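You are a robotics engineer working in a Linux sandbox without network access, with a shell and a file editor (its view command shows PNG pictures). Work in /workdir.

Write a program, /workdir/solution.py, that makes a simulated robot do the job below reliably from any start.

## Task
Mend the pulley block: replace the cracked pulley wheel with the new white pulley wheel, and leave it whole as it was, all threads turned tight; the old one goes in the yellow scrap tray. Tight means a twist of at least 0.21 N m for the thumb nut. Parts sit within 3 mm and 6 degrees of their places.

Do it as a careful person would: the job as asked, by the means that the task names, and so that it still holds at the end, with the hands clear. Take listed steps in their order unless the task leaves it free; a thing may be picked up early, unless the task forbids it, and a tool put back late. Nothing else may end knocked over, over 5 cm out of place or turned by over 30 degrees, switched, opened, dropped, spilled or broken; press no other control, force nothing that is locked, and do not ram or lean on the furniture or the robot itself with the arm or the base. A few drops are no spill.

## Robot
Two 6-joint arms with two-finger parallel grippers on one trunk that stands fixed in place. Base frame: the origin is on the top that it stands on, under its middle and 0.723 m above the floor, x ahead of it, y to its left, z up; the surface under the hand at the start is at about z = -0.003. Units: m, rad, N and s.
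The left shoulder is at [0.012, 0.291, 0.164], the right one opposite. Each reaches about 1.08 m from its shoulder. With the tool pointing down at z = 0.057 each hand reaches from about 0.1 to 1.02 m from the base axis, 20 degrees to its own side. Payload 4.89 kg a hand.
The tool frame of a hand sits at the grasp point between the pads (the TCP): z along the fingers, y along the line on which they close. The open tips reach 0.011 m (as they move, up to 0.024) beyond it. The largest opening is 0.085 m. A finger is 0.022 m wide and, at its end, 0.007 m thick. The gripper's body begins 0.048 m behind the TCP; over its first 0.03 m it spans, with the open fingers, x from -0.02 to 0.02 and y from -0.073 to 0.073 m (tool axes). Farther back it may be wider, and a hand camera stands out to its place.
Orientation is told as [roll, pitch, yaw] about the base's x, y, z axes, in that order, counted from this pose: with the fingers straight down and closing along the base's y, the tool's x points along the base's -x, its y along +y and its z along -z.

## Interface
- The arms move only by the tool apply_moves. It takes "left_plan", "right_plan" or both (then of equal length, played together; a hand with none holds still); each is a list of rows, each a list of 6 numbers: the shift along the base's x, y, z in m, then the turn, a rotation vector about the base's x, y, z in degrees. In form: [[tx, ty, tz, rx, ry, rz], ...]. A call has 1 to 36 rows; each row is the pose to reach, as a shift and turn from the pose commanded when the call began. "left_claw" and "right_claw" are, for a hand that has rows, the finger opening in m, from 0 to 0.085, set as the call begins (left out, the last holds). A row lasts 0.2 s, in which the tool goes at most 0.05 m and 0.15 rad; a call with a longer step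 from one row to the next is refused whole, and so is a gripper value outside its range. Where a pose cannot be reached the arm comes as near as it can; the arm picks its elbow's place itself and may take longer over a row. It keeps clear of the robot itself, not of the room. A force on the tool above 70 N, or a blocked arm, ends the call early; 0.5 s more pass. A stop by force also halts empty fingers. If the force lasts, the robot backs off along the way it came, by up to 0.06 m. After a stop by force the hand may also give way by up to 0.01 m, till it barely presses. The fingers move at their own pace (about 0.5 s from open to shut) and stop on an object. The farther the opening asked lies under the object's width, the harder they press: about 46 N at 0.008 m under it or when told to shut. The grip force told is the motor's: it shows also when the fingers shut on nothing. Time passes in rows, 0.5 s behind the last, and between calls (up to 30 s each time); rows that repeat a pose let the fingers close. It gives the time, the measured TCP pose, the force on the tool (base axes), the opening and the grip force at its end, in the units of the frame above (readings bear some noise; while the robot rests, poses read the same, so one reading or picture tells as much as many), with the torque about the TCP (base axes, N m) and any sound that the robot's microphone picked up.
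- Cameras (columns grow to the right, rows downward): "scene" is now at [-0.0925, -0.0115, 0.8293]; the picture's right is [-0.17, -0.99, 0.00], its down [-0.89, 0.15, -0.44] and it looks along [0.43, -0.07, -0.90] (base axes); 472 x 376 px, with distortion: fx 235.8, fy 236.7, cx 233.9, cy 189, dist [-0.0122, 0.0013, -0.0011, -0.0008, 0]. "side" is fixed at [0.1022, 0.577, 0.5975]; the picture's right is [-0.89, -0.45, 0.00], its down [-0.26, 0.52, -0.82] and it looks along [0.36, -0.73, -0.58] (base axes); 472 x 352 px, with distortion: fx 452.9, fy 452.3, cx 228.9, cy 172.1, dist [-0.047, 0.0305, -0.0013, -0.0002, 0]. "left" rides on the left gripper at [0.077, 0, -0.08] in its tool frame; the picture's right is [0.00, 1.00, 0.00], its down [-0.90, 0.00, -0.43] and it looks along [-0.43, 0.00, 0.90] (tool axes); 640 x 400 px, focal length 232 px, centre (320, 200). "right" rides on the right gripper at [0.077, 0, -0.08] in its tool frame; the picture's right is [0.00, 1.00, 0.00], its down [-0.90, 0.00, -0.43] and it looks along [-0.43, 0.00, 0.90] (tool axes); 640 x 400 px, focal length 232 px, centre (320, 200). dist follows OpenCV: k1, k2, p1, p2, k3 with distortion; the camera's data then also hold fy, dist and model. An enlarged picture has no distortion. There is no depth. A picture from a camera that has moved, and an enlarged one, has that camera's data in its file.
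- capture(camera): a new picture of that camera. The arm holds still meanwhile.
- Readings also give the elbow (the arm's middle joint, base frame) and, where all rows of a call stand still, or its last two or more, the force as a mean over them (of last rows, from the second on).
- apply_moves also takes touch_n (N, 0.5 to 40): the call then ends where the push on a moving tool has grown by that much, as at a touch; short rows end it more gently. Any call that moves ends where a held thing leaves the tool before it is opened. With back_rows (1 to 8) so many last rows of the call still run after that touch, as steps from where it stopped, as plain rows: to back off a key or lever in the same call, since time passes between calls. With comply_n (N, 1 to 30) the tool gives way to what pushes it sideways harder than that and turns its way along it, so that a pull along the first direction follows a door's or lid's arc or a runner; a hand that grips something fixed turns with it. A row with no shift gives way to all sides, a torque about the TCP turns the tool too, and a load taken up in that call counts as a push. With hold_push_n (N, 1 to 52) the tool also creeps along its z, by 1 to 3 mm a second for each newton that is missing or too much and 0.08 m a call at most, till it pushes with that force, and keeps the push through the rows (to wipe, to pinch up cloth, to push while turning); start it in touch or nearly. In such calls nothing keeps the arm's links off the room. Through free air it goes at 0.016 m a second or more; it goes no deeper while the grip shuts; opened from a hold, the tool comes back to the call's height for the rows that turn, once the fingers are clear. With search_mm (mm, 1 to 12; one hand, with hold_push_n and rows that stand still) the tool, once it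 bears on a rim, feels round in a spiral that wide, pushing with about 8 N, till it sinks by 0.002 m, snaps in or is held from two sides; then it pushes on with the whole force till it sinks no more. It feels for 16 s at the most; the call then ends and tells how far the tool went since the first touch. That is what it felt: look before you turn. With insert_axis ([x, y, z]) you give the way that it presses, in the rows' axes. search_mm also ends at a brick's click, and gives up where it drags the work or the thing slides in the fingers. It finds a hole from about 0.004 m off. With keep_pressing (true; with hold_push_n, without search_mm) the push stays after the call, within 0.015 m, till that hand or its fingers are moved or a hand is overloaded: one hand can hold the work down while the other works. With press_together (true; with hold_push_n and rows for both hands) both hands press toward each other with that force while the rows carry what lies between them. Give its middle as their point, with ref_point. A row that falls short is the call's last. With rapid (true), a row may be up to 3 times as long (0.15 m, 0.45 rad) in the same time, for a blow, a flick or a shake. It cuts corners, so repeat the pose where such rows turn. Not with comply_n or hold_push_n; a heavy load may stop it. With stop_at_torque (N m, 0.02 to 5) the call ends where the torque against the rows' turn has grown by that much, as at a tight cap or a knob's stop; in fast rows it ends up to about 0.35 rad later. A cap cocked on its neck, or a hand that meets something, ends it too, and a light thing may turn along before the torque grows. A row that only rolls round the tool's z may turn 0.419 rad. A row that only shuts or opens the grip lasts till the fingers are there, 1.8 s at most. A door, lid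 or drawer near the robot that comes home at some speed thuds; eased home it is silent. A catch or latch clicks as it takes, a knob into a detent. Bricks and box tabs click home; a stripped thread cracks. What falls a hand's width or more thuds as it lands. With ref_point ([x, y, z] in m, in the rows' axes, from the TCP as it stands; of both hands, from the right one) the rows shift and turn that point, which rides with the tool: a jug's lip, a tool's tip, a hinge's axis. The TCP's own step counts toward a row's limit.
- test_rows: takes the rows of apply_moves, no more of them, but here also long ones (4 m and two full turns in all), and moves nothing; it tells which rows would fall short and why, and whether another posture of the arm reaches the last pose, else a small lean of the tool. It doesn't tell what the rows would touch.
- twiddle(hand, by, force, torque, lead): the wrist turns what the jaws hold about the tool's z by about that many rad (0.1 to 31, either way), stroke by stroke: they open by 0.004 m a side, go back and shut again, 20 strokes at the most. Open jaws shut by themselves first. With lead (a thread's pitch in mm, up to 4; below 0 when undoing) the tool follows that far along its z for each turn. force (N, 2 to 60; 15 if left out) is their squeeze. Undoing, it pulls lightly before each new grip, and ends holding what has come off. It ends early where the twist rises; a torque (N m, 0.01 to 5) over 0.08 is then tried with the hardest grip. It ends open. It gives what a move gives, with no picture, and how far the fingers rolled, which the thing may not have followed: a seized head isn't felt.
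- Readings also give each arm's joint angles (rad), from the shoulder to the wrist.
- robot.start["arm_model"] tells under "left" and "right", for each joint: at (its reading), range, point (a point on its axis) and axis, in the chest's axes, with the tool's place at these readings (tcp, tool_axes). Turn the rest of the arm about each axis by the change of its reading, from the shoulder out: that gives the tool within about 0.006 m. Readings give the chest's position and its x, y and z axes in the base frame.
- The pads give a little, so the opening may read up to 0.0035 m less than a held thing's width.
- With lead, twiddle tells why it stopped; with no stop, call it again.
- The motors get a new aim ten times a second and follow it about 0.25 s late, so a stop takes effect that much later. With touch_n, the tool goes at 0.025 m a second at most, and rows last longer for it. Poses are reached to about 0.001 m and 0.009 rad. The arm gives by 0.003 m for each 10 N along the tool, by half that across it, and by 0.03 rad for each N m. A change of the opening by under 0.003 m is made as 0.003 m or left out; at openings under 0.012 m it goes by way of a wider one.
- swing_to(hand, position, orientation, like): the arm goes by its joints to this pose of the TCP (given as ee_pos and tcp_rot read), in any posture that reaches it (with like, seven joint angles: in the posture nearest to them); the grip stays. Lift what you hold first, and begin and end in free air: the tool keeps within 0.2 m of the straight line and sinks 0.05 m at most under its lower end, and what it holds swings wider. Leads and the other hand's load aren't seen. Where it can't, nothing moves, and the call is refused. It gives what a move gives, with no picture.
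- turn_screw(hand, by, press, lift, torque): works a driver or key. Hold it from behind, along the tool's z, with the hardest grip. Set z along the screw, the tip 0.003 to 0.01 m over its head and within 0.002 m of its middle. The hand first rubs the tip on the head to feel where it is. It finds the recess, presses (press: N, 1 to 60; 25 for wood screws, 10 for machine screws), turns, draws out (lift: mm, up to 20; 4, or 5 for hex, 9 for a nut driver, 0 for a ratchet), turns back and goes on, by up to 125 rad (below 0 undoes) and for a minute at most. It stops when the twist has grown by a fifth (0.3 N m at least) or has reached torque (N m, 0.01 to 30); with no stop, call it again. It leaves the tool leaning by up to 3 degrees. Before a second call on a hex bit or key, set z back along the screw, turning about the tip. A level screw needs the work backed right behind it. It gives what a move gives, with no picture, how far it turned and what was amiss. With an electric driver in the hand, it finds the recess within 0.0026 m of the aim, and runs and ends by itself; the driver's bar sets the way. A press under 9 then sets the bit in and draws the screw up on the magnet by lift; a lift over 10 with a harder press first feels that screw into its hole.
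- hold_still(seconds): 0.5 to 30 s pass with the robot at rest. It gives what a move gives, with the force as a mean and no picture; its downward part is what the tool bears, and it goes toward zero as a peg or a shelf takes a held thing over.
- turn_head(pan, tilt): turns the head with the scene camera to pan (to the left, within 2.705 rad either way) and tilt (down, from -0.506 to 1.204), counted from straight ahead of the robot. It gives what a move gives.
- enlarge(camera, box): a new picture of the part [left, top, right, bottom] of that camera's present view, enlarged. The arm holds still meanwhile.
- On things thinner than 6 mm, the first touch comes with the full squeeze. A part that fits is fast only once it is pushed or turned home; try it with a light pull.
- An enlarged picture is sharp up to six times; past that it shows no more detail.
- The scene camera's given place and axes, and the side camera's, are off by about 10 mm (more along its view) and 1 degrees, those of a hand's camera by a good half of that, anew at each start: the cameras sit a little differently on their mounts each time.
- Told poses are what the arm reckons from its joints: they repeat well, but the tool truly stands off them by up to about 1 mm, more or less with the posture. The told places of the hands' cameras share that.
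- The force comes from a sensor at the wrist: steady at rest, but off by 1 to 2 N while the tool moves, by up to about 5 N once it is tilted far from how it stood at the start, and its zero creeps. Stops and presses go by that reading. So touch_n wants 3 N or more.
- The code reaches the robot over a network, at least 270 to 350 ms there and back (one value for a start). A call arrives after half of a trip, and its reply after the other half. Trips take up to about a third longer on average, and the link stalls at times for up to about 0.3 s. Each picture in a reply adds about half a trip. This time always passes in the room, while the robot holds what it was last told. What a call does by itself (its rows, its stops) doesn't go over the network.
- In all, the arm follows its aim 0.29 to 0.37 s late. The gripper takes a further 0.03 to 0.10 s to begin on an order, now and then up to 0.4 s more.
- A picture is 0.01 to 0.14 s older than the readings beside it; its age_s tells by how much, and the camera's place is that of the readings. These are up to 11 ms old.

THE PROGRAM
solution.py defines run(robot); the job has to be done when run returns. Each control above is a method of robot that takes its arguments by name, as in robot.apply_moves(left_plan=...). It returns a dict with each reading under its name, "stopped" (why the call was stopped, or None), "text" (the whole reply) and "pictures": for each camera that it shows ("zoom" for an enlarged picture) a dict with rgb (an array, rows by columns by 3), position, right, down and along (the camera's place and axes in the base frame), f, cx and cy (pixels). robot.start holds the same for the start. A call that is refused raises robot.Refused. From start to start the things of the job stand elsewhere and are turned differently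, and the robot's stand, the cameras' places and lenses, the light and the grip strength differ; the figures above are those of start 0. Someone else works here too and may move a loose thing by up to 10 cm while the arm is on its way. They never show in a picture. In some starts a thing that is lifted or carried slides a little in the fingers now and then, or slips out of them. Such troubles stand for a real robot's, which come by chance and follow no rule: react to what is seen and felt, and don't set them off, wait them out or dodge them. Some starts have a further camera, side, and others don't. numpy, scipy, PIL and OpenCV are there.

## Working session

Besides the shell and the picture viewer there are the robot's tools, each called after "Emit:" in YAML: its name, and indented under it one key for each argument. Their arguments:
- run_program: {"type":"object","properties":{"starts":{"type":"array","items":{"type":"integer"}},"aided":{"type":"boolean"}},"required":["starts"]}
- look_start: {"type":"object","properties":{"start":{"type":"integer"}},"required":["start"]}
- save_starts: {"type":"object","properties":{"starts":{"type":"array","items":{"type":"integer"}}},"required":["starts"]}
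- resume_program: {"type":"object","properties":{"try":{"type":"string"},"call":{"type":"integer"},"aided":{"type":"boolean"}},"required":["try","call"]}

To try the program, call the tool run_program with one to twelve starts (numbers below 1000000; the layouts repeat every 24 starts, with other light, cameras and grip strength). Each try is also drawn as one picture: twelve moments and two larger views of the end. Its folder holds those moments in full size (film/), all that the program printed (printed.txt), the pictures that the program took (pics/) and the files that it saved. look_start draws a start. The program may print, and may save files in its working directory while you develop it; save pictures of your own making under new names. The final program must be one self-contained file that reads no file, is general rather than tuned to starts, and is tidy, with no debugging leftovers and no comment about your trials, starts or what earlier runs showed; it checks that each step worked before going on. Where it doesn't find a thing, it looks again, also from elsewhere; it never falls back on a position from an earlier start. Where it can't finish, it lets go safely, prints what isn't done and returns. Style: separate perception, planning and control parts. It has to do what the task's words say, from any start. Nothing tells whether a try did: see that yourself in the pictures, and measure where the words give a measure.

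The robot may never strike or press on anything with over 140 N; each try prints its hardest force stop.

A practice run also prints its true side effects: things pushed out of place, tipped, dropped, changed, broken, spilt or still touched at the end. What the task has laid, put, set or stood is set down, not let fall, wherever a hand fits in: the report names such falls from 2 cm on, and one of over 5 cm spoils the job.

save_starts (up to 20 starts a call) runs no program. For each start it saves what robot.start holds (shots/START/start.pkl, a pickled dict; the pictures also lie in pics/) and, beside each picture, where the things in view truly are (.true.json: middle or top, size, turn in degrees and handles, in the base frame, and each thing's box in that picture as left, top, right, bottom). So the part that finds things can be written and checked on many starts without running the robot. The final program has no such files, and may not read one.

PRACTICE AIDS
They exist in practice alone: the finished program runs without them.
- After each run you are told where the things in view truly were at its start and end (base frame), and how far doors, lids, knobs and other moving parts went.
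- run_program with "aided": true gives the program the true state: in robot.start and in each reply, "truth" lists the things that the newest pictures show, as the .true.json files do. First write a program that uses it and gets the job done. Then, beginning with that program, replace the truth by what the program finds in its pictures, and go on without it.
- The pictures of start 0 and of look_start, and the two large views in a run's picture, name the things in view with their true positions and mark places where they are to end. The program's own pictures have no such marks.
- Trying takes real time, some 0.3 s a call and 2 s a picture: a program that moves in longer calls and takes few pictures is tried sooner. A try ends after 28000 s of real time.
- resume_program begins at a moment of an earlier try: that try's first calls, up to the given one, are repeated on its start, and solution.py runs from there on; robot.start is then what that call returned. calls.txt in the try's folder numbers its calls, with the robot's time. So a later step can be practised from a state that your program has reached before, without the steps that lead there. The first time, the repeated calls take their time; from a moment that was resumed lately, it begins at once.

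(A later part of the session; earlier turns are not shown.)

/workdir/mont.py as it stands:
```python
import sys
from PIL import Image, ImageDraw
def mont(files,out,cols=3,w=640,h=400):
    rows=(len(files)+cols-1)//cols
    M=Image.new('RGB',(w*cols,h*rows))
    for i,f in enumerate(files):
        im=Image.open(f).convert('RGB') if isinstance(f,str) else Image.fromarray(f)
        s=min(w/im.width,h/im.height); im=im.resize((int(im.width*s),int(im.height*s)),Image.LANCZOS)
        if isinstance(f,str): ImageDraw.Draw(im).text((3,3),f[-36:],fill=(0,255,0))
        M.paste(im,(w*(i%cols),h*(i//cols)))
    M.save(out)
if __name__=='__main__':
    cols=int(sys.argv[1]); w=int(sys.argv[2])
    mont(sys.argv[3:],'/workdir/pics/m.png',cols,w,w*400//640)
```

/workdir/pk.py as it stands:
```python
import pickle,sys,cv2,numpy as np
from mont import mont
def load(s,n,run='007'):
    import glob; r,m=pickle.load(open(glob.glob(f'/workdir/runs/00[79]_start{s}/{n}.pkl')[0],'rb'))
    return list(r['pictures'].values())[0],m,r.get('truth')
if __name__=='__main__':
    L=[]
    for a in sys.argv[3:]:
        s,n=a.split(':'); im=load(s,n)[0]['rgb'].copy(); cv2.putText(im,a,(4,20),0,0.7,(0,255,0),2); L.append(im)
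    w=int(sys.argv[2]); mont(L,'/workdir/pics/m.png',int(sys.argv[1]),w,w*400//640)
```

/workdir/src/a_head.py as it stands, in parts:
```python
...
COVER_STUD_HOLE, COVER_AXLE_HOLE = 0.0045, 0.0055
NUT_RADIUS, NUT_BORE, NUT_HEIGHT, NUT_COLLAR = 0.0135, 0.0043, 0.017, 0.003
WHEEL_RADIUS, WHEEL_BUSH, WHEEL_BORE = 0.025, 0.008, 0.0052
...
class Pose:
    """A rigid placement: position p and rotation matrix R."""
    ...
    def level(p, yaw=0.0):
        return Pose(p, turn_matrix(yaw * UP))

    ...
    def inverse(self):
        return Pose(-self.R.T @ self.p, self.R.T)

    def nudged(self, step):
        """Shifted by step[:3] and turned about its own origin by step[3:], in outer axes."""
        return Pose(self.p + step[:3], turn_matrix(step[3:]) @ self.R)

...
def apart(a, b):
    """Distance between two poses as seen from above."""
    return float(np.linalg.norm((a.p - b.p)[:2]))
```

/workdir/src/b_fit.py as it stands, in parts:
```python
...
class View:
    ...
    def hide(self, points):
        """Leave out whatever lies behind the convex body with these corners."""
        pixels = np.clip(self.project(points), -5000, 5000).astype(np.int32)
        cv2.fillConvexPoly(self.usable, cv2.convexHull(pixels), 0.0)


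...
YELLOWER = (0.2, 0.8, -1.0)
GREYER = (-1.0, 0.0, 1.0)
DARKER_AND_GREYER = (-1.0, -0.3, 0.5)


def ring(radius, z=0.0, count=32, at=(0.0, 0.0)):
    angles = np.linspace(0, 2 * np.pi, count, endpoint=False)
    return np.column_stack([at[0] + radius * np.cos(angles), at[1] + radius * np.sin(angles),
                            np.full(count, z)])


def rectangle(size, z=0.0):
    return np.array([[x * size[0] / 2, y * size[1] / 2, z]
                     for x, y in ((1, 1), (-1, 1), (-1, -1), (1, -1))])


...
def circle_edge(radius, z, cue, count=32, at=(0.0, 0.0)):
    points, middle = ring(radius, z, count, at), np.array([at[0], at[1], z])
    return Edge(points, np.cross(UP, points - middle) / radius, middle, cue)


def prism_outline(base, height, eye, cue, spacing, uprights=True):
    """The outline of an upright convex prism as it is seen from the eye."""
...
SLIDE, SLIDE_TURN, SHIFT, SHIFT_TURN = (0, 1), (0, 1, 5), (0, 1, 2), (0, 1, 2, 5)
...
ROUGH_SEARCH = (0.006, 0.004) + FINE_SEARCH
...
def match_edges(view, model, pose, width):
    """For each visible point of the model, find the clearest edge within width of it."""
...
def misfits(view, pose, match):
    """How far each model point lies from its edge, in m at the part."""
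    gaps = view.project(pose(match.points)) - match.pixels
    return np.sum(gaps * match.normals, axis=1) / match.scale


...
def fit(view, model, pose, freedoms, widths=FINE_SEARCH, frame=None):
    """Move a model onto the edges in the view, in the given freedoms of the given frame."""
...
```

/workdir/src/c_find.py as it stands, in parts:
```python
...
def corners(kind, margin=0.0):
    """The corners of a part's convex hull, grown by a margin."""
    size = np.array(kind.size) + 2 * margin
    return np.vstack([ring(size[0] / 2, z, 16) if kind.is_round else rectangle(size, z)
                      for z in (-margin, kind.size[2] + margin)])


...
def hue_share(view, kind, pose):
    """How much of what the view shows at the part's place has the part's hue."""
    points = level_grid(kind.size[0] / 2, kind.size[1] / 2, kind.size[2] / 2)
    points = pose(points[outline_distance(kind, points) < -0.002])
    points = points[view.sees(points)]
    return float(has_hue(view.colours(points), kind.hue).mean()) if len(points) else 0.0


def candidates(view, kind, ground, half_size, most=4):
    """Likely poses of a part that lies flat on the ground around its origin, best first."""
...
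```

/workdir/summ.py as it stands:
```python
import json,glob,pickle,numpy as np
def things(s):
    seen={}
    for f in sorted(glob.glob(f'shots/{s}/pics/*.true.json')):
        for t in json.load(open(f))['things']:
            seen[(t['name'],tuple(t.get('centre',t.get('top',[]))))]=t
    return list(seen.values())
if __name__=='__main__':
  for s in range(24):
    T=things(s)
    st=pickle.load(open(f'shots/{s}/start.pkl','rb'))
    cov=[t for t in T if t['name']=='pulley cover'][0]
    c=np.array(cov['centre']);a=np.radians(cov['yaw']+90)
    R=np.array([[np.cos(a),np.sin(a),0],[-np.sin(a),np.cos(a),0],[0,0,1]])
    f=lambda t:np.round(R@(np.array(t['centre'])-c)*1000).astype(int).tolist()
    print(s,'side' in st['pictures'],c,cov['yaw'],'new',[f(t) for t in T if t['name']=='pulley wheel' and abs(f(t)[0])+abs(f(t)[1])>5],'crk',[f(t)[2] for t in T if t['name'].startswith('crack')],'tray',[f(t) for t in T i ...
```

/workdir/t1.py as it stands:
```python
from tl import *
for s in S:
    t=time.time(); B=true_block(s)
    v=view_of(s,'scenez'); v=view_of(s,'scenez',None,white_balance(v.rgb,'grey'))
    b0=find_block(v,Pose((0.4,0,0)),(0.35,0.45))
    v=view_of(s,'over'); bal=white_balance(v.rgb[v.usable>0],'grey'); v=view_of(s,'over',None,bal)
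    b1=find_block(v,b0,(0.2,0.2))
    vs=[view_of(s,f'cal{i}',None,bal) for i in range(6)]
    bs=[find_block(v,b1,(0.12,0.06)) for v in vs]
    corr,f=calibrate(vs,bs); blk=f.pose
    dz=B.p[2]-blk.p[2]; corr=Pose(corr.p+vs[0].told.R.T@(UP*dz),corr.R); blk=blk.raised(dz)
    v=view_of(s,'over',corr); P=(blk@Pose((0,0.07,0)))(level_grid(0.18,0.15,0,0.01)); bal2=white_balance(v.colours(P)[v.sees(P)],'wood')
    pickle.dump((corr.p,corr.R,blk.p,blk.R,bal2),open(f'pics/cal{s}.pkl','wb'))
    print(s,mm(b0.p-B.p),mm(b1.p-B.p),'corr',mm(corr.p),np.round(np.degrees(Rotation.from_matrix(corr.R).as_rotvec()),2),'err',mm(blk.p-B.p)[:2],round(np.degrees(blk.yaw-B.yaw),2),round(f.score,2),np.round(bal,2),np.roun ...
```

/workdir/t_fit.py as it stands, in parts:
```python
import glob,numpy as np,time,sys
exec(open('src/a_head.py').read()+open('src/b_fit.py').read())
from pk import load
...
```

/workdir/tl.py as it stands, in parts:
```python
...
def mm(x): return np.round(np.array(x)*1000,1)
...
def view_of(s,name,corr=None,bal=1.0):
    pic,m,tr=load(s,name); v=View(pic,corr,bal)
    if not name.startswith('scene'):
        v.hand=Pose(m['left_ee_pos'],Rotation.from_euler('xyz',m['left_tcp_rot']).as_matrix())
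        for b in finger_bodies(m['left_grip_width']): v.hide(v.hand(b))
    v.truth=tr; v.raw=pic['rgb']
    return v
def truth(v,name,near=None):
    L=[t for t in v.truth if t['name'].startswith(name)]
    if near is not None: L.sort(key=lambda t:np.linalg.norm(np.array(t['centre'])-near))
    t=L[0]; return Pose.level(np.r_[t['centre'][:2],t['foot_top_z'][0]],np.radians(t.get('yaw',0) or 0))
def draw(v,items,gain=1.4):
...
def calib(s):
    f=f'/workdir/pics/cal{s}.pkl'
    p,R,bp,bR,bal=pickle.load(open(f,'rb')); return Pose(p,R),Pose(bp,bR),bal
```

View /workdir/pics/m.png

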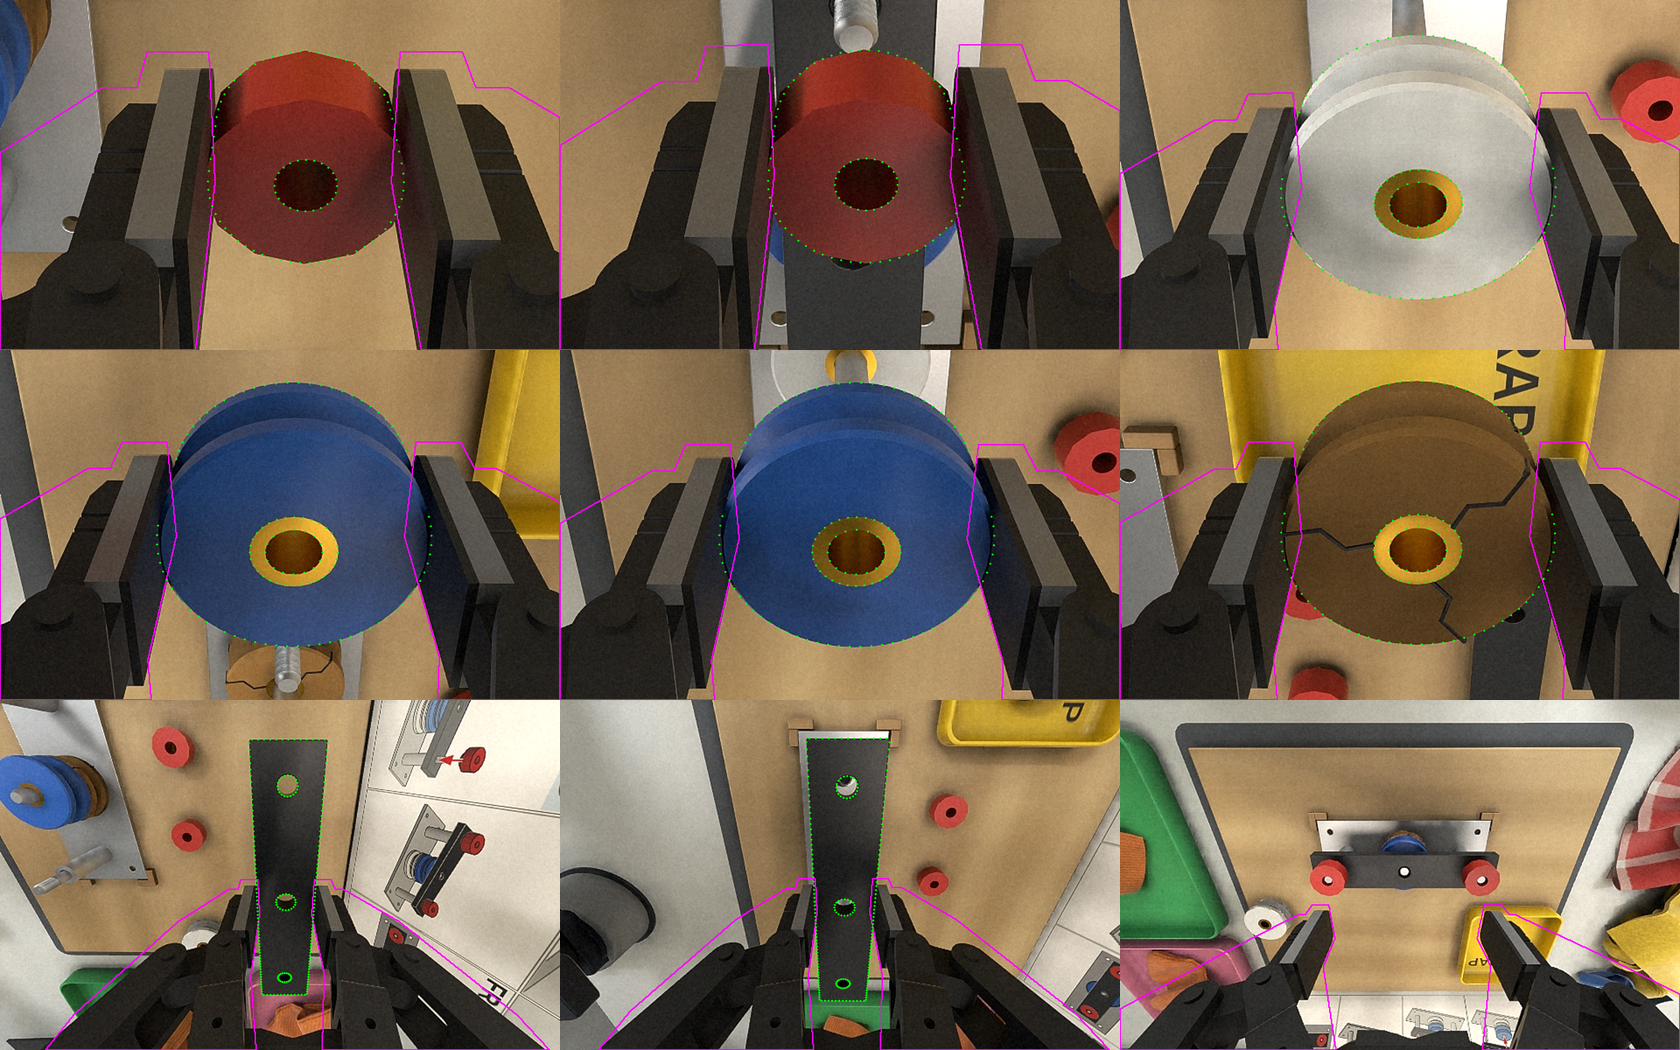

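```bash
cd /workdir && cat > t4.py <<'EOF'
from tl import *
from scipy.optimize import minimize
def mk(R,col,bore):
    return lambda eye:[prism_outline(ring(R,col,12),NUT_HEIGHT-col,eye,REDDER,0.0012)]+[circle_edge(bore,NUT_HEIGHT,None,24)]
for s in (8,9,14):
  corr,blk,bal=calib(s)
  for n in ('nut0_on_z','nut0_down_z','nut0_held2_z'):
    v=view_of(s,n,corr,bal); T=truth(v,'thumb nut',v.hand.p)
    best=max((fit(v,mk(0.0138,0.004,0.0043),Pose.level(T.p,np.radians(y)),SLIDE_TURN) for y in range(0,30,5)),key=lambda f:f.score)
    def cost(x):
        m=mk(x[0]/1000,x[1]/1000,x[2]/1000); f=fit(v,m,best.pose,SLIDE_TURN,(0.001,0.001)); M=match_edges(v,m,f.pose,0.0012)
        return np.mean(np.minimum(abs(misfits(v,f.pose,M)),0.0005))*1000
    r=minimize(cost,[13.8,4,4.3],method='Nelder-Mead',options=dict(xatol=0.02,fatol=0.001))
    print(s,n,np.round(r.x,2),round(r.fun,3),'yaw',round(np.degrees(best.pose.yaw)%30),round(np.degrees(T.yaw)%30))
for s in (1,14):
  for n in ('cover_held_z','cover_held2_z','cover_held3_z'):
    v=view_of(s,n); print(s,n,v.hand.p,[ (t['centre'],t['tilt'],t['foot_top_z']) for t in v.truth if t['name']=='pulley cover'])
EOF
python3 t4.py
```

```text
8 nut0_on_z [14.07  3.94  4.28] 0.113 yaw 5 4
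8 nut0_down_z [14.04  4.81  4.34] 0.059 yaw 6 4
8 nut0_held2_z [14.    4.03  4.29] 0.054 yaw 5 5
9 nut0_on_z [14.02  4.05  4.32] 0.1 yaw 21 26
9 nut0_down_z [14.01  4.79  4.34] 0.049 yaw 27 26
9 nut0_held2_z [13.96  5.    4.31] 0.012 yaw 26 26
14 nut0_on_z [14.06  4.07  4.29] 0.128 yaw 30 0
14 nut0_down_z [13.97  4.65  4.32] 0.044 yaw 0 0
14 nut0_held2_z [13.95  4.73  4.33] 0.011 yaw 0 0
1 cover_held_z [0.3217 0.0596 0.124 ] [([0.322, 0.061, 0.104], 0, [0.099, 0.109])]
1 cover_held2_z [0.4944 0.0038 0.124 ] [([0.494, 0.005, 0.104], 0, [0.099, 0.109])]
1 cover_held3_z [0.3221 0.0608 0.124 ] [([0.322, 0.062, 0.1], 0, [0.095, 0.105])]
14 cover_held_z [ 0.2813 -0.0899  0.1286] [([0.281, -0.089, 0.109], 0, [0.104, 0.114])]
14 cover_held2_z [ 0.4568 -0.1403  0.1284] [([0.457, -0.139, 0.109], 0, [0.104, 0.114])]
14 cover_held3_z [ 0.282 -0.09   0.129] [([0.282, -0.089, 0.105], 0, [0.1, 0.11])]
```

```bash
cd /workdir && sed -i 's/NUT_COLLAR = 0.0135, 0.0043, 0.017, 0.003/NUT_COLLAR = 0.0137, 0.0043, 0.017, 0.005/' src/a_head.py && python3 t1.py | cut -c1-200 | awk '{print}' | sed 's/.*corr/corr/' | head -14 && cat > t4.py <<'EOF'
from tl import *
poly=lambda eye:[prism_outline(ring(0.014,0.005,12),0.012,eye,REDDER,0.0012)]+[circle_edge(0.0043,NUT_HEIGHT,None,24)]
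for s in (1,8,9,14):
  corr,blk,bal=calib(s)
  for n in ('nut0_held2_z','nut1_held_z','nut0_held3_z','nut1_held3_z'):
    v=view_of(s,n,corr,bal); T=truth(v,'thumb nut',v.hand.p); out=[]
    for m,fr in ((nut_edges,SHIFT),(nut_edges,SHIFT_LEAN),(poly,SHIFT_TURN),(poly,ANY_WAY)):
        f=fit(v,m,v.hand@Pose((0,0,-0.026)),fr,ROUGH_SEARCH,v.hand)
        out.append(f'{mm((v.hand.inverse()@f.pose).p)} t{np.degrees(f.pose.tilt):.1f} {f.score:.2f}')
    print(s,n,mm((v.hand.inverse()@T).p),' | '.join(out))
EOF
python3 t4.py
```

```text
corr [ 3.9 -4.4 -6.2] [-0.02  0.11 -0.38] err [0.5 0.5] 0.0 0.76 [0.98 1.   1.04] [1.   1.   1.01] 0.37
corr [ 3.7  6.9 -6.2] [-0.18 -0.36  0.14] err [1.  0.5] -0.66 0.78 [0.94 1.   1.13] [0.97 1.   1.06] 0.36
corr [4.6 5.2 1.9] [ 0.25  0.33 -0.99] err [-0.4  0.4] 0.18 0.78 [0.93 1.   1.13] [0.97 1.   1.06] 0.38
corr [-2.6 -8.5  1. ] [ 0.42 -0.32  0.07] err [-0.2  0.5] 0.42 0.81 [0.97 1.   1.09] [1.   1.   1.06] 0.38
corr [ 2.7 -5.4  0.9] [-0.28 -0.23 -0.02] err [0.8 0.5] 0.47 0.75 [0.92 1.   1.12] [0.94 1.   1.08] 0.36
corr [-1.6  1.6  4.5] [-0.01  0.67  0.14] err [ 0.2 -0.1] 0.36 0.79 [0.93 1.   1.11] [0.96 1.   1.06] 0.35
corr [-2.2  2.5  0.9] [-0.04 -0.39  0.25] err [-0.   0.3] -0.59 0.82 [0.97 1.   1.09] [1.   1.   1.05] 0.36
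corr [ 2.6 -0.6 -7. ] [ 0.48  0.14 -0.19] err [-0.2 -0.2] -0.41 0.74 [0.95 1.   1.17] [0.98 1.   1.12] 0.35
corr [-0.9 -6.3 -7.5] [-0.43  1.03 -0.01] err [-0.3  0.8] -0.2 0.77 [0.91 1.   1.14] [0.94 1.   1.09] 0.35
corr [ 2.6  2.9 -5.5] [-0.   -0.06  0.59] err [-0.3  0.8] -0.56 0.78 [0.9  1.   1.11] [0.93 1.   1.06] 0.37
corr [3.  3.  3.1] [-0.56 -0.1  -0.31] err [-0.  -0.1] -0.42 0.75 [1.   1.   1.06] [1.03 1.   1.03] 0.4
corr [2.  4.3 1.9] [-0.59 -1.16  0.11] err [ 0.5 -0.1] 0.11 0.76 [0.95 1.   1.07] [0.98 1.   1.02] 0.39
corr [1.3 1.1 5. ] [-0.28  0.54  0.67] err [-0.6 -0.2] 0.17 0.79 [0.94 1.   1.18] [0.96 1.   1.13] 0.39
corr [-1.2 -0.5  1.4] [-0.01  0.01  0.24] err [ 0.6 -0.1] 0.64 0.79 [0.94 1.   1.08] [0.96 1.   1.03] 0.38
1 nut0_held2_z [ -0.1   0.3 -25.3] [  0.    0.6 -25.8] t0.2 1.00 | [  0.    0.7 -25.8] t0.1 1.00 | [  0.    0.6 -25.8] t0.2 1.00 | [ -0.    0.7 -25.8] t0.1 1.00
1 nut1_held_z [ -0.2  -0.2 -26.1] [ -0.2   0.  -25.6] t0.3 0.98 | [ -0.3   0.  -25.5] t0.1 0.98 | [ -0.3   0.  -25.5] t0.3 1.00 | [ -0.3  -0.  -25.5] t0.2 1.00
1 nut0_held3_z [  1.4   0.2 -26. ] [  0.4   0.9 -26.1] t0.1 1.00 | [  0.4   0.9 -26.1] t0.3 1.00 | [  0.4   0.9 -26.1] t0.1 1.00 | [  0.4   0.9 -26.1] t0.1 1.00
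1 nut1_held3_z [ -1.3  -0.3 -26.2] [ -1.    0.5 -26.6] t0.2 0.98 | [ -1.3   0.6 -26.4] t0.5 1.00 | [ -1.2   0.5 -26.4] t0.2 1.00 | [ -1.4   0.6 -26.3] t0.6 1.00
8 nut0_held2_z [  0.5  -1.3 -25.9] [  0.1  -0.3 -24.6] t0.2 1.00 | [  0.1  -0.2 -24.6] t0.4 1.00 | [  0.1  -0.3 -24.6] t0.2 1.00 | [  0.1  -0.3 -24.6] t0.3 1.00
8 nut1_held_z [ -0.    0.7 -27. ] [ -0.5  -0.2 -25.3] t0.2 0.98 | [ -0.4  -0.2 -25.3] t0.4 0.98 | [ -0.6  -0.2 -25.1] t0.2 0.99 | [ -0.5  -0.2 -25.1] t0.4 0.99
8 nut0_held3_z [  0.3  -0.5 -26.1] [ -0.5   0.4 -24.8] t0.1 1.00 | [ -0.6   0.3 -24.7] t0.6 1.00 | [ -0.6   0.4 -24.7] t0.1 1.00 | [ -0.5   0.3 -24.7] t0.4 1.00
8 nut1_held3_z [  0.7  -0.7 -26.8] [  0.2   0.2 -25.3] t0.1 1.00 | [  0.    0.3 -25.2] t0.4 1.00 | [  0.1   0.2 -25.2] t0.1 1.00 | [ -0.    0.4 -25.2] t0.6 1.00
9 nut0_held2_z [ -0.3   0.1 -25.9] [ -0.3  -0.1 -26. ] t0.3 1.00 | [ -0.4  -0.1 -25.9] t0.2 1.00 | [ -0.3  -0.1 -26. ] t0.3 1.00 | [ -0.4  -0.1 -26. ] t0.2 1.00
9 nut1_held_z [  0.9  -0.3 -25.6] [  0.1   0.1 -24.7] t0.3 1.00 | [  0.2   0.  -24.8] t0.1 1.00 | [  0.1   0.1 -24.7] t0.3 1.00 | [  0.2   0.  -24.7] t0.2 1.00
9 nut0_held3_z [  0.8   0.5 -26.4] [  0.1  -0.  -25.2] t0.3 1.00 | [  0.2  -0.2 -25.3] t0.6 1.00 | [  0.1  -0.  -25.2] t0.3 1.00 | [  0.3  -0.1 -25.3] t0.6 1.00
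9 nut1_held3_z [  0.6   0.7 -26.9] [ -0.2   0.3 -25.9] t0.2 1.00 | [ -0.3   0.3 -25.9] t0.2 1.00 | [ -0.3   0.3 -25.9] t0.2 1.00 | [ -0.3   0.4 -25.9] t0.3 1.00
14 nut0_held2_z [  0.1  -0.4 -26. ] [ -0.6  -0.3 -25.7] t0.1 1.00 | [ -0.7  -0.3 -25.7] t0.5 1.00 | [ -0.6  -0.3 -25.7] t0.1 1.00 | [ -0.7  -0.3 -25.6] t0.4 1.00
14 nut1_held_z [ -0.7  -0.2 -26.3] [ -0.8   0.1 -25.5] t0.3 0.98 | [ -0.7   0.1 -25.6] t0.4 0.98 | [ -0.9   0.1 -25.4] t0.3 0.99 | [ -0.8   0.1 -25.4] t0.7 0.99
14 nut0_held3_z [  0.9   0.  -26.7] [ -0.2   0.1 -26.1] t0.2 1.00 | [ -0.2   0.  -26.1] t0.6 1.00 | [ -0.4   0.1 -26. ] t0.2 1.00 | [ -0.3   0.  -26. ] t0.4 1.00
14 nut1_held3_z [ -0.5  -0.2 -26. ] [ -1.    0.2 -26.2] t0.2 1.00 | [ -1.2   0.3 -26.2] t0.6 1.00 | [ -1.    0.2 -26.2] t0.2 1.00 | [ -1.2   0.4 -26.1] t0.6 1.00
```

```bash
cd /workdir && cat > t5.py <<'EOF'
from tl import *
K=dict(nut0=NUT,nut1=NUT,new=WHITE_WHEEL,blue=BLUE_WHEEL,old=BROWN_WHEEL,cover=COVER)
N=dict(nut0='thumb nut',nut1='thumb nut',new='pulley wheel',blue='pulley wheel',old='cracked',cover='pulley cover')
L=[]
for s in (1,8,9,14,2,13,17):
    corr,blk,bal=calib(s); d=glob.glob(f'runs/00[79]_start{s}')[0]
    for k in K:
        if k=='nut1': continue
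        out=[]
        for n in ('on','down','pre','in'):
            if not os.path.exists(f'{d}/{k}_{n}_z.pkl') or (s in (2,13,17) and n in('in','pre')): continue
            v=view_of(s,f'{k}_{n}_z',corr,bal); kind=K[k]
            T=truth(v,N[k],v.hand.p)
            c=candidates(v,kind,T,(kind.size[0]/2+0.03,kind.size[1]/2+0.03),1)
            if not c: out.append(n+' none'); continue
            f=fit(v,kind.edges,c[0],SLIDE if kind.is_round else SLIDE_TURN,ROUGH_SEARCH)
            g=fit(v,kind.edges,f.pose,SHIFT_LEAN if kind.is_round else ANY_WAY)
            out.append(f'{n} {apart(c[0],T)*1000:.0f} {apart(f.pose,T)*1000:.1f} s{f.score:.2f} v{f.share:.2f} h{hue_share(v,kind,f.pose):.2f} z{mm(g.pose.p-T.p)[2]} t{np.degrees(g.pose.tilt):.1f}')
            if n in ('on','in') and k in('cover','blue','new'):
                P=truth(v,'pulley plate'); p=fit(v,plate_edges,blk,SLIDE_TURN); out[-1]+=f' P{apart(p.pose,P)*1000:.1f} {p.score:.2f} rel {apart(p.pose,f.pose)*1000:.1f}'
            if f.score<0.8 and len(L)<9: L.append(draw(v,[(kind.edges,f.pose)]))
        if out: print(s,k,' | '.join(out))
if L: mont(L,'pics/m.png',3,560,350)
EOF
python3 t5.py
```

```text
1 nut0 on 3 0.9 s0.97 v1.00 h0.91 z1.5 t0.6 | down 3 1.2 s0.99 v1.00 h0.93 z-1.2 t0.2 | pre 3 1.3 s0.99 v1.00 h0.88 z-1.0 t0.1 | in 2 0.7 s0.87 v1.00 h0.93 z1.8 t0.7
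1 new pre 0 0.0 s0.00 v0.11 h1.00 z0.3 t2.0 | in 26 22.7 s0.12 v1.00 h0.93 z-3.0 t13.4 P0.9 0.97 rel 23.5
1 blue on 3 1.0 s0.71 v1.00 h0.85 z-2.0 t1.0 P0.8 0.95 rel 0.5 | down 2 0.3 s0.99 v1.00 h0.85 z-1.3 t0.7 | pre 2 0.3 s0.99 v1.00 h0.85 z-1.3 t0.7 | in 2 0.5 s0.76 v1.00 h0.84 z-2.2 t0.6 P0.6 0.97 rel 0.3
1 old on 3 0.8 s0.79 v1.00 h0.79 z-1.5 t0.3 | down 2 0.9 s0.96 v1.00 h0.81 z-1.0 t0.3
1 cover on 0 0.9 s0.60 v1.00 h1.00 z-2.1 t0.6 P0.8 0.87 rel 0.4 | down 0 1.0 s0.88 v1.00 h0.97 z-1.4 t0.2 | pre 0 1.1 s0.88 v1.00 h0.97 z-1.2 t0.3 | in 0 0.5 s0.55 v1.00 h1.00 z-2.6 t1.1 P0.7 0.86 rel 0.2
8 nut0 on 2 1.0 s0.90 v1.00 h0.91 z1.8 t0.4 | down 0 0.1 s1.00 v1.00 h0.87 z0.5 t0.1 | pre 0 0.3 s1.00 v1.00 h0.88 z0.2 t0.1 | in 4 0.6 s0.89 v1.00 h0.93 z1.6 t1.0
8 new pre 3 0.8 s0.97 v1.00 h0.85 z-0.2 t0.6 | in 36 31.3 s0.15 v1.00 h0.99 z-4.1 t3.6 P0.5 0.96 rel 31.5
8 blue on 3 0.6 s0.90 v1.00 h0.85 z-0.2 t1.1 P0.5 0.97 rel 0.4 | down 3 0.8 s0.99 v1.00 h0.85 z0.1 t0.4 | pre 3 0.8 s1.00 v1.00 h0.85 z0.1 t0.4 | in 3 1.2 s0.92 v1.00 h0.85 z-0.7 t0.8 P0.6 0.97 rel 0.3
8 old on 3 0.9 s0.81 v1.00 h0.78 z-0.1 t0.3 | down 3 0.7 s0.97 v1.00 h0.83 z-0.1 t0.3
8 cover on 3 1.0 s0.71 v0.94 h1.00 z-0.9 t0.5 P0.6 0.82 rel 0.2 | down 0 0.4 s0.94 v1.00 h0.95 z0.6 t0.6 | pre 0 0.2 s0.96 v1.00 h0.95 z0.4 t0.5 | in 0 1.1 s0.74 v1.00 h1.00 z-0.3 t0.6 P0.3 0.87 rel 0.8
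9 nut0 on 0 0.6 s0.95 v1.00 h0.91 z1.4 t1.0 | down 0 0.5 s1.00 v1.00 h0.94 z0.2 t0.3 | pre 0 0.4 s1.00 v1.00 h0.88 z0.0 t0.1 | in 4 0.7 s0.95 v1.00 h0.93 z0.9 t1.0
9 new pre 6 0.7 s0.97 v1.00 h0.85 z0.0 t0.4 | in 22 19.9 s0.11 v1.00 h0.78 z0.7 t10.7 P0.6 0.97 rel 20.6
9 blue on 3 0.4 s0.92 v1.00 h0.83 z-0.3 t0.3 P0.5 0.97 rel 0.0 | down 3 0.6 s1.00 v1.00 h0.84 z-0.2 t0.3 | pre 3 0.5 s0.98 v1.00 h0.85 z-0.3 t0.3 | in 3 0.6 s0.93 v1.00 h0.84 z-0.7 t0.3 P1.0 0.96 rel 0.4
9 old on 3 0.6 s0.72 v1.00 h0.77 z-0.4 t1.7 | down 3 0.3 s0.99 v1.00 h0.82 z-0.2 t1.0
9 cover on 3 0.5 s0.71 v0.94 h1.00 z-0.9 t0.1 P0.4 0.88 rel 0.4 | down 0 0.9 s0.89 v1.00 h0.95 z0.5 t0.5 | pre 0 0.6 s0.92 v1.00 h0.95 z0.2 t0.4 | in 0 0.7 s0.74 v1.00 h1.00 z-0.0 t0.1 P0.7 0.88 rel 0.4
14 nut0 on 2 0.6 s0.90 v1.00 h0.91 z1.6 t0.6 | down 0 0.5 s1.00 v1.00 h0.84 z0.2 t0.1 | pre 0 0.3 s0.99 v1.00 h0.87 z0.3 t0.2 | in 2 0.5 s0.89 v1.00 h0.93 z1.7 t0.8
14 new pre 2 0.6 s0.96 v1.00 h0.85 z-0.1 t0.6 | in 36 31.3 s0.11 v1.00 h0.99 z-8.7 t6.8 P1.3 0.97 rel 30.1
14 blue on 3 0.2 s0.89 v1.00 h0.84 z-0.3 t1.0 P1.0 0.97 rel 0.1 | down 3 0.4 s0.98 v1.00 h0.86 z-0.2 t0.7 | pre 3 0.2 s1.00 v1.00 h0.86 z-0.0 t0.6 | in 3 0.4 s0.93 v1.00 h0.84 z-0.7 t0.7 P0.8 0.97 rel 0.5
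14 old on 3 0.4 s0.81 v1.00 h0.81 z-0.2 t0.5 | down 3 0.5 s0.99 v1.00 h0.84 z0.1 t0.3
14 cover on 0 0.7 s0.67 v1.00 h1.00 z-1.0 t0.4 P1.1 0.87 rel 0.5 | down 0 0.5 s0.99 v1.00 h0.95 z0.4 t0.4 | pre 0 0.5 s0.98 v1.00 h0.95 z0.1 t0.4 | in 0 0.7 s0.63 v1.00 h1.00 z-1.3 t0.5 P1.1 0.88 rel 0.4
2 nut0 on 0 0.8 s0.88 v0.93 h0.93 z1.7 t0.8 | down 0 0.3 s1.00 v1.00 h0.86 z0.4 t0.5
2 blue on 3 1.2 s0.90 v1.00 h0.84 z-0.3 t0.5 P1.2 0.97 rel 0.2 | down 2 1.3 s1.00 v1.00 h0.85 z0.1 t0.4
2 old on 3 0.3 s0.81 v1.00 h0.79 z0.5 t0.6 | down 3 1.1 s0.79 v1.00 h0.83 z-2.6 t2.1
2 cover on 3 1.2 s0.69 v0.94 h1.00 z-0.8 t0.5 P1.2 0.85 rel 0.2 | down 0 0.6 s0.95 v1.00 h0.95 z0.1 t0.2
13 nut0 on 3 0.7 s0.91 v1.00 h0.91 z1.8 t0.9 | down 2 0.4 s1.00 v1.00 h0.91 z0.3 t0.1
13 blue on 3 1.0 s0.88 v1.00 h0.84 z-0.4 t0.9 P1.2 0.98 rel 0.2 | down 2 0.3 s0.97 v1.00 h0.85 z-0.0 t0.6
13 old on 5 1.1 s0.78 v1.00 h0.79 z-0.1 t0.7 | down 3 0.9 s0.92 v1.00 h0.82 z-0.7 t0.8
13 cover on 0 0.1 s0.67 v1.00 h1.00 z-1.1 t0.4 P0.8 0.88 rel 0.3 | down 0 0.4 s0.88 v1.00 h0.95 z-0.8 t0.3
17 nut0 on 0 0.5 s0.97 v1.00 h0.90 z1.1 t0.9 | down 0 0.8 s1.00 v1.00 h0.93 z0.1 t0.2
17 blue on 3 0.8 s0.91 v1.00 h0.84 z-0.8 t0.8 P0.6 0.96 rel 0.2 | down 3 0.5 s0.99 v1.00 h0.83 z-0.4 t0.5
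17 old on 3 0.6 s0.85 v1.00 h0.79 z-0.9 t0.7 | down 2 0.4 s0.99 v1.00 h0.82 z-0.1 t0.9
17 cover on 0 0.6 s0.63 v0.93 h1.00 z-1.1 t0.3 P0.6 0.83 rel 0.1 | down 0 0.3 s0.93 v1.00 h0.95 z0.3 t0.5
```

```bash
cd /workdir && python3 - <<'EOF'
from summ import things
import numpy as np
R=[]
for s in range(24):
    T=things(s); g=lambda n:[t for t in T if t['name']==n]
    p=g('pulley plate')[0]; z0=np.mean([p['foot_top_z'][0],p['foot_top_z'][1]-0.005,p['centre'][2]-0.0025])
    R.append(np.r_[g('thumb nut')[0]['foot_top_z'],g('pulley cover')[0]['foot_top_z'],g('pulley block board')[0]['foot_top_z'],g('scrap tray')[0]['foot_top_z']]-z0)
print(np.round(np.mean(R,0)*1000,2), g('thumb nut')[0])
EOF
cat > t6.py <<'EOF'
from tl import *
import tl
for cue in ((-1.0,-0.3,0.5),DARKER,None):
  tl.DARKER_AND_GREYER=cue; print(cue)
  for s in (1,8,9,14,2,13,17):
    corr,blk,bal=calib(s); d=glob.glob(f'runs/00[79]_start{s}')[0]; out=[]
    for n in ('on','held','held2','down','held3','in'):
        if not os.path.exists(f'{d}/cover_{n}_z.pkl') or (s in (2,13,17) and n in('in','held3')): continue
        v=view_of(s,f'cover_{n}_z',corr,bal); T=truth(v,'pulley cover')
        g=fit(v,cover_edges,T.nudged(np.array([.002,.002,0,0,0,0])),ANY_WAY,ROUGH_SEARCH)
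        out.append(f'{n} {apart(g.pose,T)*1000:.1f} s{g.score:.2f} z{mm(g.pose.p-T.p)[2]} t{np.degrees(g.pose.tilt):.1f}')
    print(s,' | '.join(out))
EOF
python3 t6.py
```

```text
(-1.0, -0.3, 0.5)
1 on 1.1 s0.67 z-2.0 t0.8 | held 0.2 s0.92 z-1.0 t0.2 | held2 1.2 s0.95 z-0.8 t2.7 | down 0.5 s0.95 z-1.4 t0.2 | held3 1.4 s0.89 z-1.6 t0.4 | in 0.8 s0.60 z-2.5 t1.1
8 on 1.3 s0.66 z-0.9 t0.5 | held 0.6 s0.92 z0.5 t0.5 | held2 1.4 s0.95 z-0.1 t0.7 | down 0.6 s0.95 z0.6 t0.6 | held3 0.8 s0.90 z-0.1 t0.4 | in 1.2 s0.73 z-0.3 t0.6
9 on 1.1 s0.68 z-0.9 t0.1 | held 0.1 s0.89 z0.3 t0.4 | held2 0.6 s0.94 z-0.2 t0.5 | down 0.9 s0.90 z0.5 t0.5 | held3 0.7 s0.91 z0.1 t0.2 | in 0.7 s0.74 z-0.0 t0.1
14 on 0.8 s0.65 z-1.0 t0.4 | held 0.8 s0.91 z-0.9 t0.2 | held2 0.5 s0.97 z-0.4 t0.2 | down 0.7 s0.99 z0.4 t0.5 | held3 0.2 s0.88 z-1.2 t0.5 | in 0.7 s0.65 z-1.3 t0.5
2 on 1.3 s0.70 z-0.8 t0.5 | held 1.4 s0.92 z-0.1 t0.4 | held2 1.0 s0.99 z-0.2 t0.2 | down 0.6 s0.95 z0.1 t0.2
13 on 0.9 s0.64 z-1.1 t0.4 | held 0.6 s0.94 z-1.1 t0.4 | held2 0.6 s0.91 z-0.8 t0.4 | down 0.3 s0.90 z-0.8 t0.3
17 on 1.1 s0.71 z-1.1 t0.3 | held 1.5 s0.83 z-1.3 t5.1 | held2 1.1 s0.93 z-0.1 t6.5 | down 0.4 s0.91 z0.3 t0.5
(-0.33, -0.33, -0.33)
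1 on 1.1 s0.71 z-2.1 t0.7 | held 0.3 s0.94 z-1.0 t0.3 | held2 1.2 s0.96 z-0.8 t2.7 | down 0.6 s0.95 z-1.0 t0.4 | held3 1.4 s0.92 z-1.6 t0.5 | in 0.8 s0.64 z-2.5 t1.1
8 on 1.3 s0.70 z-0.9 t0.6 | held 0.6 s0.91 z0.5 t0.5 | held2 1.4 s0.94 z-0.1 t0.6 | down 0.7 s0.90 z0.7 t0.6 | held3 0.9 s0.92 z-0.1 t0.3 | in 1.2 s0.76 z-0.3 t0.6
9 on 1.3 s0.72 z-0.8 t0.3 | held 0.1 s0.90 z0.3 t0.4 | held2 0.6 s0.94 z-0.2 t0.5 | down 0.9 s0.90 z0.9 t0.6 | held3 0.7 s0.91 z0.1 t0.2 | in 0.7 s0.80 z0.1 t0.1
14 on 0.8 s0.68 z-1.0 t0.4 | held 0.8 s0.91 z-0.9 t0.2 | held2 0.5 s0.97 z-0.4 t0.2 | down 0.8 s0.99 z0.8 t0.4 | held3 0.2 s0.92 z-1.2 t0.3 | in 0.7 s0.68 z-1.3 t0.5
2 on 1.4 s0.79 z-0.8 t0.5 | held 1.4 s0.93 z-0.2 t0.3 | held2 1.0 s0.99 z-0.2 t0.3 | down 0.6 s0.90 z0.2 t0.2
13 on 0.9 s0.64 z-1.1 t0.4 | held 0.7 s0.95 z-1.1 t0.4 | held2 0.6 s0.89 z-0.8 t0.4 | down 0.2 s0.82 z-0.9 t0.4
17 on 1.0 s0.74 z-0.9 t0.4 | held 1.2 s0.91 z-1.5 t0.3 | held2 0.6 s0.94 z-0.5 t1.4 | down 0.3 s0.92 z0.8 t0.7
None
1 on 1.1 s0.77 z-1.9 t0.7 | held 0.3 s0.94 z-1.0 t0.3 | held2 1.2 s0.96 z-0.8 t2.6 | down 0.6 s0.95 z-1.1 t0.4 | held3 1.4 s0.92 z-1.6 t0.5 | in 0.8 s0.70 z-2.4 t1.0
8 on 1.2 s0.80 z-0.7 t0.5 | held 0.6 s0.91 z0.5 t0.5 | held2 1.4 s0.95 z-0.1 t0.7 | down 0.6 s0.95 z0.5 t0.6 | held3 0.9 s0.92 z-0.1 t0.3 | in 1.2 s0.86 z-0.2 t0.6
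9 on 1.2 s0.79 z-0.8 t0.2 | held 0.1 s0.92 z0.3 t0.3 | held2 0.6 s0.94 z-0.2 t0.5 | down 0.9 s0.90 z0.8 t0.6 | held3 0.7 s0.91 z0.1 t0.2 | in 0.7 s0.87 z0.0 t0.1
14 on 0.8 s0.78 z-0.8 t0.5 | held 0.8 s0.91 z-0.9 t0.2 | held2 0.5 s0.97 z-0.4 t0.2 | down 0.8 s0.99 z0.6 t0.4 | held3 0.2 s0.92 z-1.2 t0.4 | in 0.7 s0.77 z-1.1 t0.5
2 on 1.3 s0.83 z-0.7 t0.5 | held 1.4 s0.93 z-0.2 t0.4 | held2 1.0 s0.99 z-0.2 t0.3 | down 0.6 s0.93 z0.1 t0.1
13 on 0.1 s0.79 z-0.5 t0.3 | held 0.7 s0.94 z-1.1 t0.3 | held2 0.6 s0.90 z-0.8 t0.2 | down 0.2 s0.92 z-0.7 t0.3
17 on 1.1 s0.85 z-1.1 t0.3 | held 1.2 s0.91 z-1.5 t0.3 | held2 0.5 s0.95 z-0.5 t1.1 | down 0.3 s0.92 z0.7 t0.7Traceback (most recent call last):
  File "<stdin>", line 6, in <module>
IndexError: list index out of range
```

```bash
cd /workdir && python3 - <<'EOF'
s=open('src/b_fit.py').read()
s=s.replace("DARKER_AND_GREYER = (-1.0, -0.3, 0.5)\n","").replace("DARKER_AND_GREYER","None")
open('src/b_fit.py','w').write(s)
EOF
cat > t7.py <<'EOF'
from tl import *
for name,size,z0,h in (('rim',TRAY_SIZE,0.022,0.002),('full',TRAY_SIZE,0.0,0.025),('mid',TRAY_SIZE,0.006,0.019),('small',(0.108,0.118),0.004,0.021)):
  m=lambda eye:[prism_outline(rectangle(size,z0),h,eye,YELLOWER,0.004,False)]
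  print(name)
  for n in ('over','over3','old_held2','old_down'):
    out=[]
    for s in (1,8,9,14,2,13,17):
        corr,blk,bal=calib(s); v=view_of(s,n,corr,bal); T=truth(v,'scrap tray')
        if 'held' in n: v.hide((v.hand@Pose((0,0,-0.0233)))(corners(BROWN_WHEEL,0.002)))
        c=candidates(v,TRAY,T,(0.09,0.09),1)[0]
        g=fit(v,m,c,SLIDE_TURN,ROUGH_SEARCH)
        out.append(f'{apart(c,T)*1000:.0f} {apart(g.pose,T)*1000:.1f} s{g.score:.2f} v{g.share:.2f}')
    print(' ',n,' | '.join(out))
EOF
python3 t7.py; grep -a -m12 -A1 "cover" runs/009_start8/printed.txt | head -0; grep -a "go \|grip\|roll" runs/009_start8/printed.txt | sed -n '100,150p' | cut -c1-210
```

```text
rim
  over 4 2.3 s0.86 v0.66 | 4 2.5 s0.90 v0.60 | 4 2.5 s0.91 v0.60 | 4 3.5 s0.91 v0.60 | 3 2.5 s0.63 v0.60 | 4 2.6 s0.89 v0.66 | 4 2.5 s0.88 v0.58
  over3 6 4.3 s0.81 v0.91 | 8 3.6 s0.89 v0.89 | 4 3.2 s0.89 v0.88 | 6 3.1 s0.81 v0.86 | 6 5.9 s0.81 v0.84 | 8 3.5 s0.92 v0.91 | 6 4.5 s0.89 v0.87
  old_held2 3 2.0 s0.58 v0.66 | 3 1.4 s0.68 v0.62 | 3 1.1 s0.84 v0.63 | 3 1.6 s0.73 v0.63 | 3 1.8 s0.86 v0.63 | 5 2.4 s0.76 v0.66 | 2 0.1 s0.81 v0.62
  old_down 3 2.0 s0.71 v0.78 | 0 1.4 s0.72 v0.76 | 3 1.3 s0.82 v0.76 | 3 1.7 s0.80 v0.76 | 0 1.9 s0.74 v0.75 | 3 2.7 s0.74 v0.78 | 0 0.2 s0.89 v0.76
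full
  over 4 2.1 s0.62 v0.66 | 4 1.1 s0.60 v0.60 | 4 3.3 s0.65 v0.62 | 4 2.2 s0.42 v0.62 | 3 2.4 s0.62 v0.62 | 4 1.1 s0.63 v0.67 | 4 2.8 s0.67 v0.58
  over3 6 3.6 s0.49 v0.91 | 8 3.2 s0.66 v0.88 | 4 4.9 s0.59 v0.86 | 6 3.3 s0.72 v0.84 | 6 3.6 s0.76 v0.83 | 8 4.3 s0.78 v0.91 | 6 3.4 s0.54 v0.84
  old_held2 3 1.6 s0.65 v0.64 | 3 2.2 s0.67 v0.62 | 3 1.4 s0.78 v0.62 | 3 1.3 s0.56 v0.62 | 3 1.5 s0.87 v0.61 | 5 2.0 s0.72 v0.64 | 2 2.3 s0.80 v0.60
  old_down 3 2.0 s0.47 v0.76 | 0 2.2 s0.64 v0.75 | 3 1.9 s0.60 v0.76 | 3 1.4 s0.43 v0.74 | 0 1.7 s0.64 v0.75 | 3 1.8 s0.42 v0.76 | 0 2.8 s0.66 v0.75
mid
  over 4 0.9 s0.62 v0.66 | 4 2.5 s0.84 v0.60 | 4 2.2 s0.65 v0.61 | 4 2.2 s0.50 v0.62 | 3 1.4 s0.65 v0.62 | 4 2.9 s0.87 v0.66 | 4 1.8 s0.67 v0.57
  over3 6 1.9 s0.75 v0.91 | 8 3.4 s0.86 v0.87 | 4 2.6 s0.81 v0.87 | 6 2.8 s0.75 v0.85 | 6 3.2 s0.85 v0.83 | 8 4.6 s0.86 v0.91 | 6 1.3 s0.81 v0.85
  old_held2 3 0.8 s0.57 v0.64 | 3 2.4 s0.64 v0.62 | 3 0.7 s0.77 v0.63 | 3 0.6 s0.56 v0.63 | 3 1.2 s0.82 v0.62 | 5 1.3 s0.71 v0.66 | 2 1.7 s0.81 v0.60
  old_down 3 1.0 s0.41 v0.76 | 0 1.8 s0.55 v0.76 | 3 1.2 s0.59 v0.76 | 3 1.3 s0.51 v0.76 | 0 1.4 s0.80 v0.75 | 3 1.3 s0.74 v0.78 | 0 2.1 s0.63 v0.75
small
  over 4 1.5 s0.72 v0.67 | 4 2.0 s0.67 v0.62 | 4 2.7 s0.69 v0.62 | 4 2.7 s0.67 v0.62 | 3 2.6 s0.89 v0.62 | 4 3.1 s0.89 v0.68 | 4 2.4 s0.77 v0.58
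  over3 6 1.6 s0.78 v0.91 | 8 3.0 s0.65 v0.88 | 4 2.5 s0.81 v0.87 | 6 2.2 s0.64 v0.85 | 6 2.5 s0.68 v0.83 | 8 4.0 s0.65 v0.92 | 6 0.9 s0.78 v0.86
  old_held2 3 1.2 s0.81 v0.64 | 3 1.1 s0.81 v0.62 | 3 0.2 s0.74 v0.62 | 3 0.7 s0.83 v0.62 | 3 1.2 s0.76 v0.62 | 5 0.3 s0.74 v0.65 | 2 1.3 s0.86 v0.62
  old_down 3 1.0 s0.57 v0.78 | 0 0.5 s0.66 v0.76 | 3 0.2 s0.62 v0.76 | 3 0.3 s0.61 v0.75 | 0 0.7 s0.57 v0.75 | 3 0.2 s0.60 v0.77 | 0 1.6 s0.64 v0.76grep: runs/009_start8/printed.txt: No such file or directory
grep: runs/009_start8/printed.txt: No such file or directory
```

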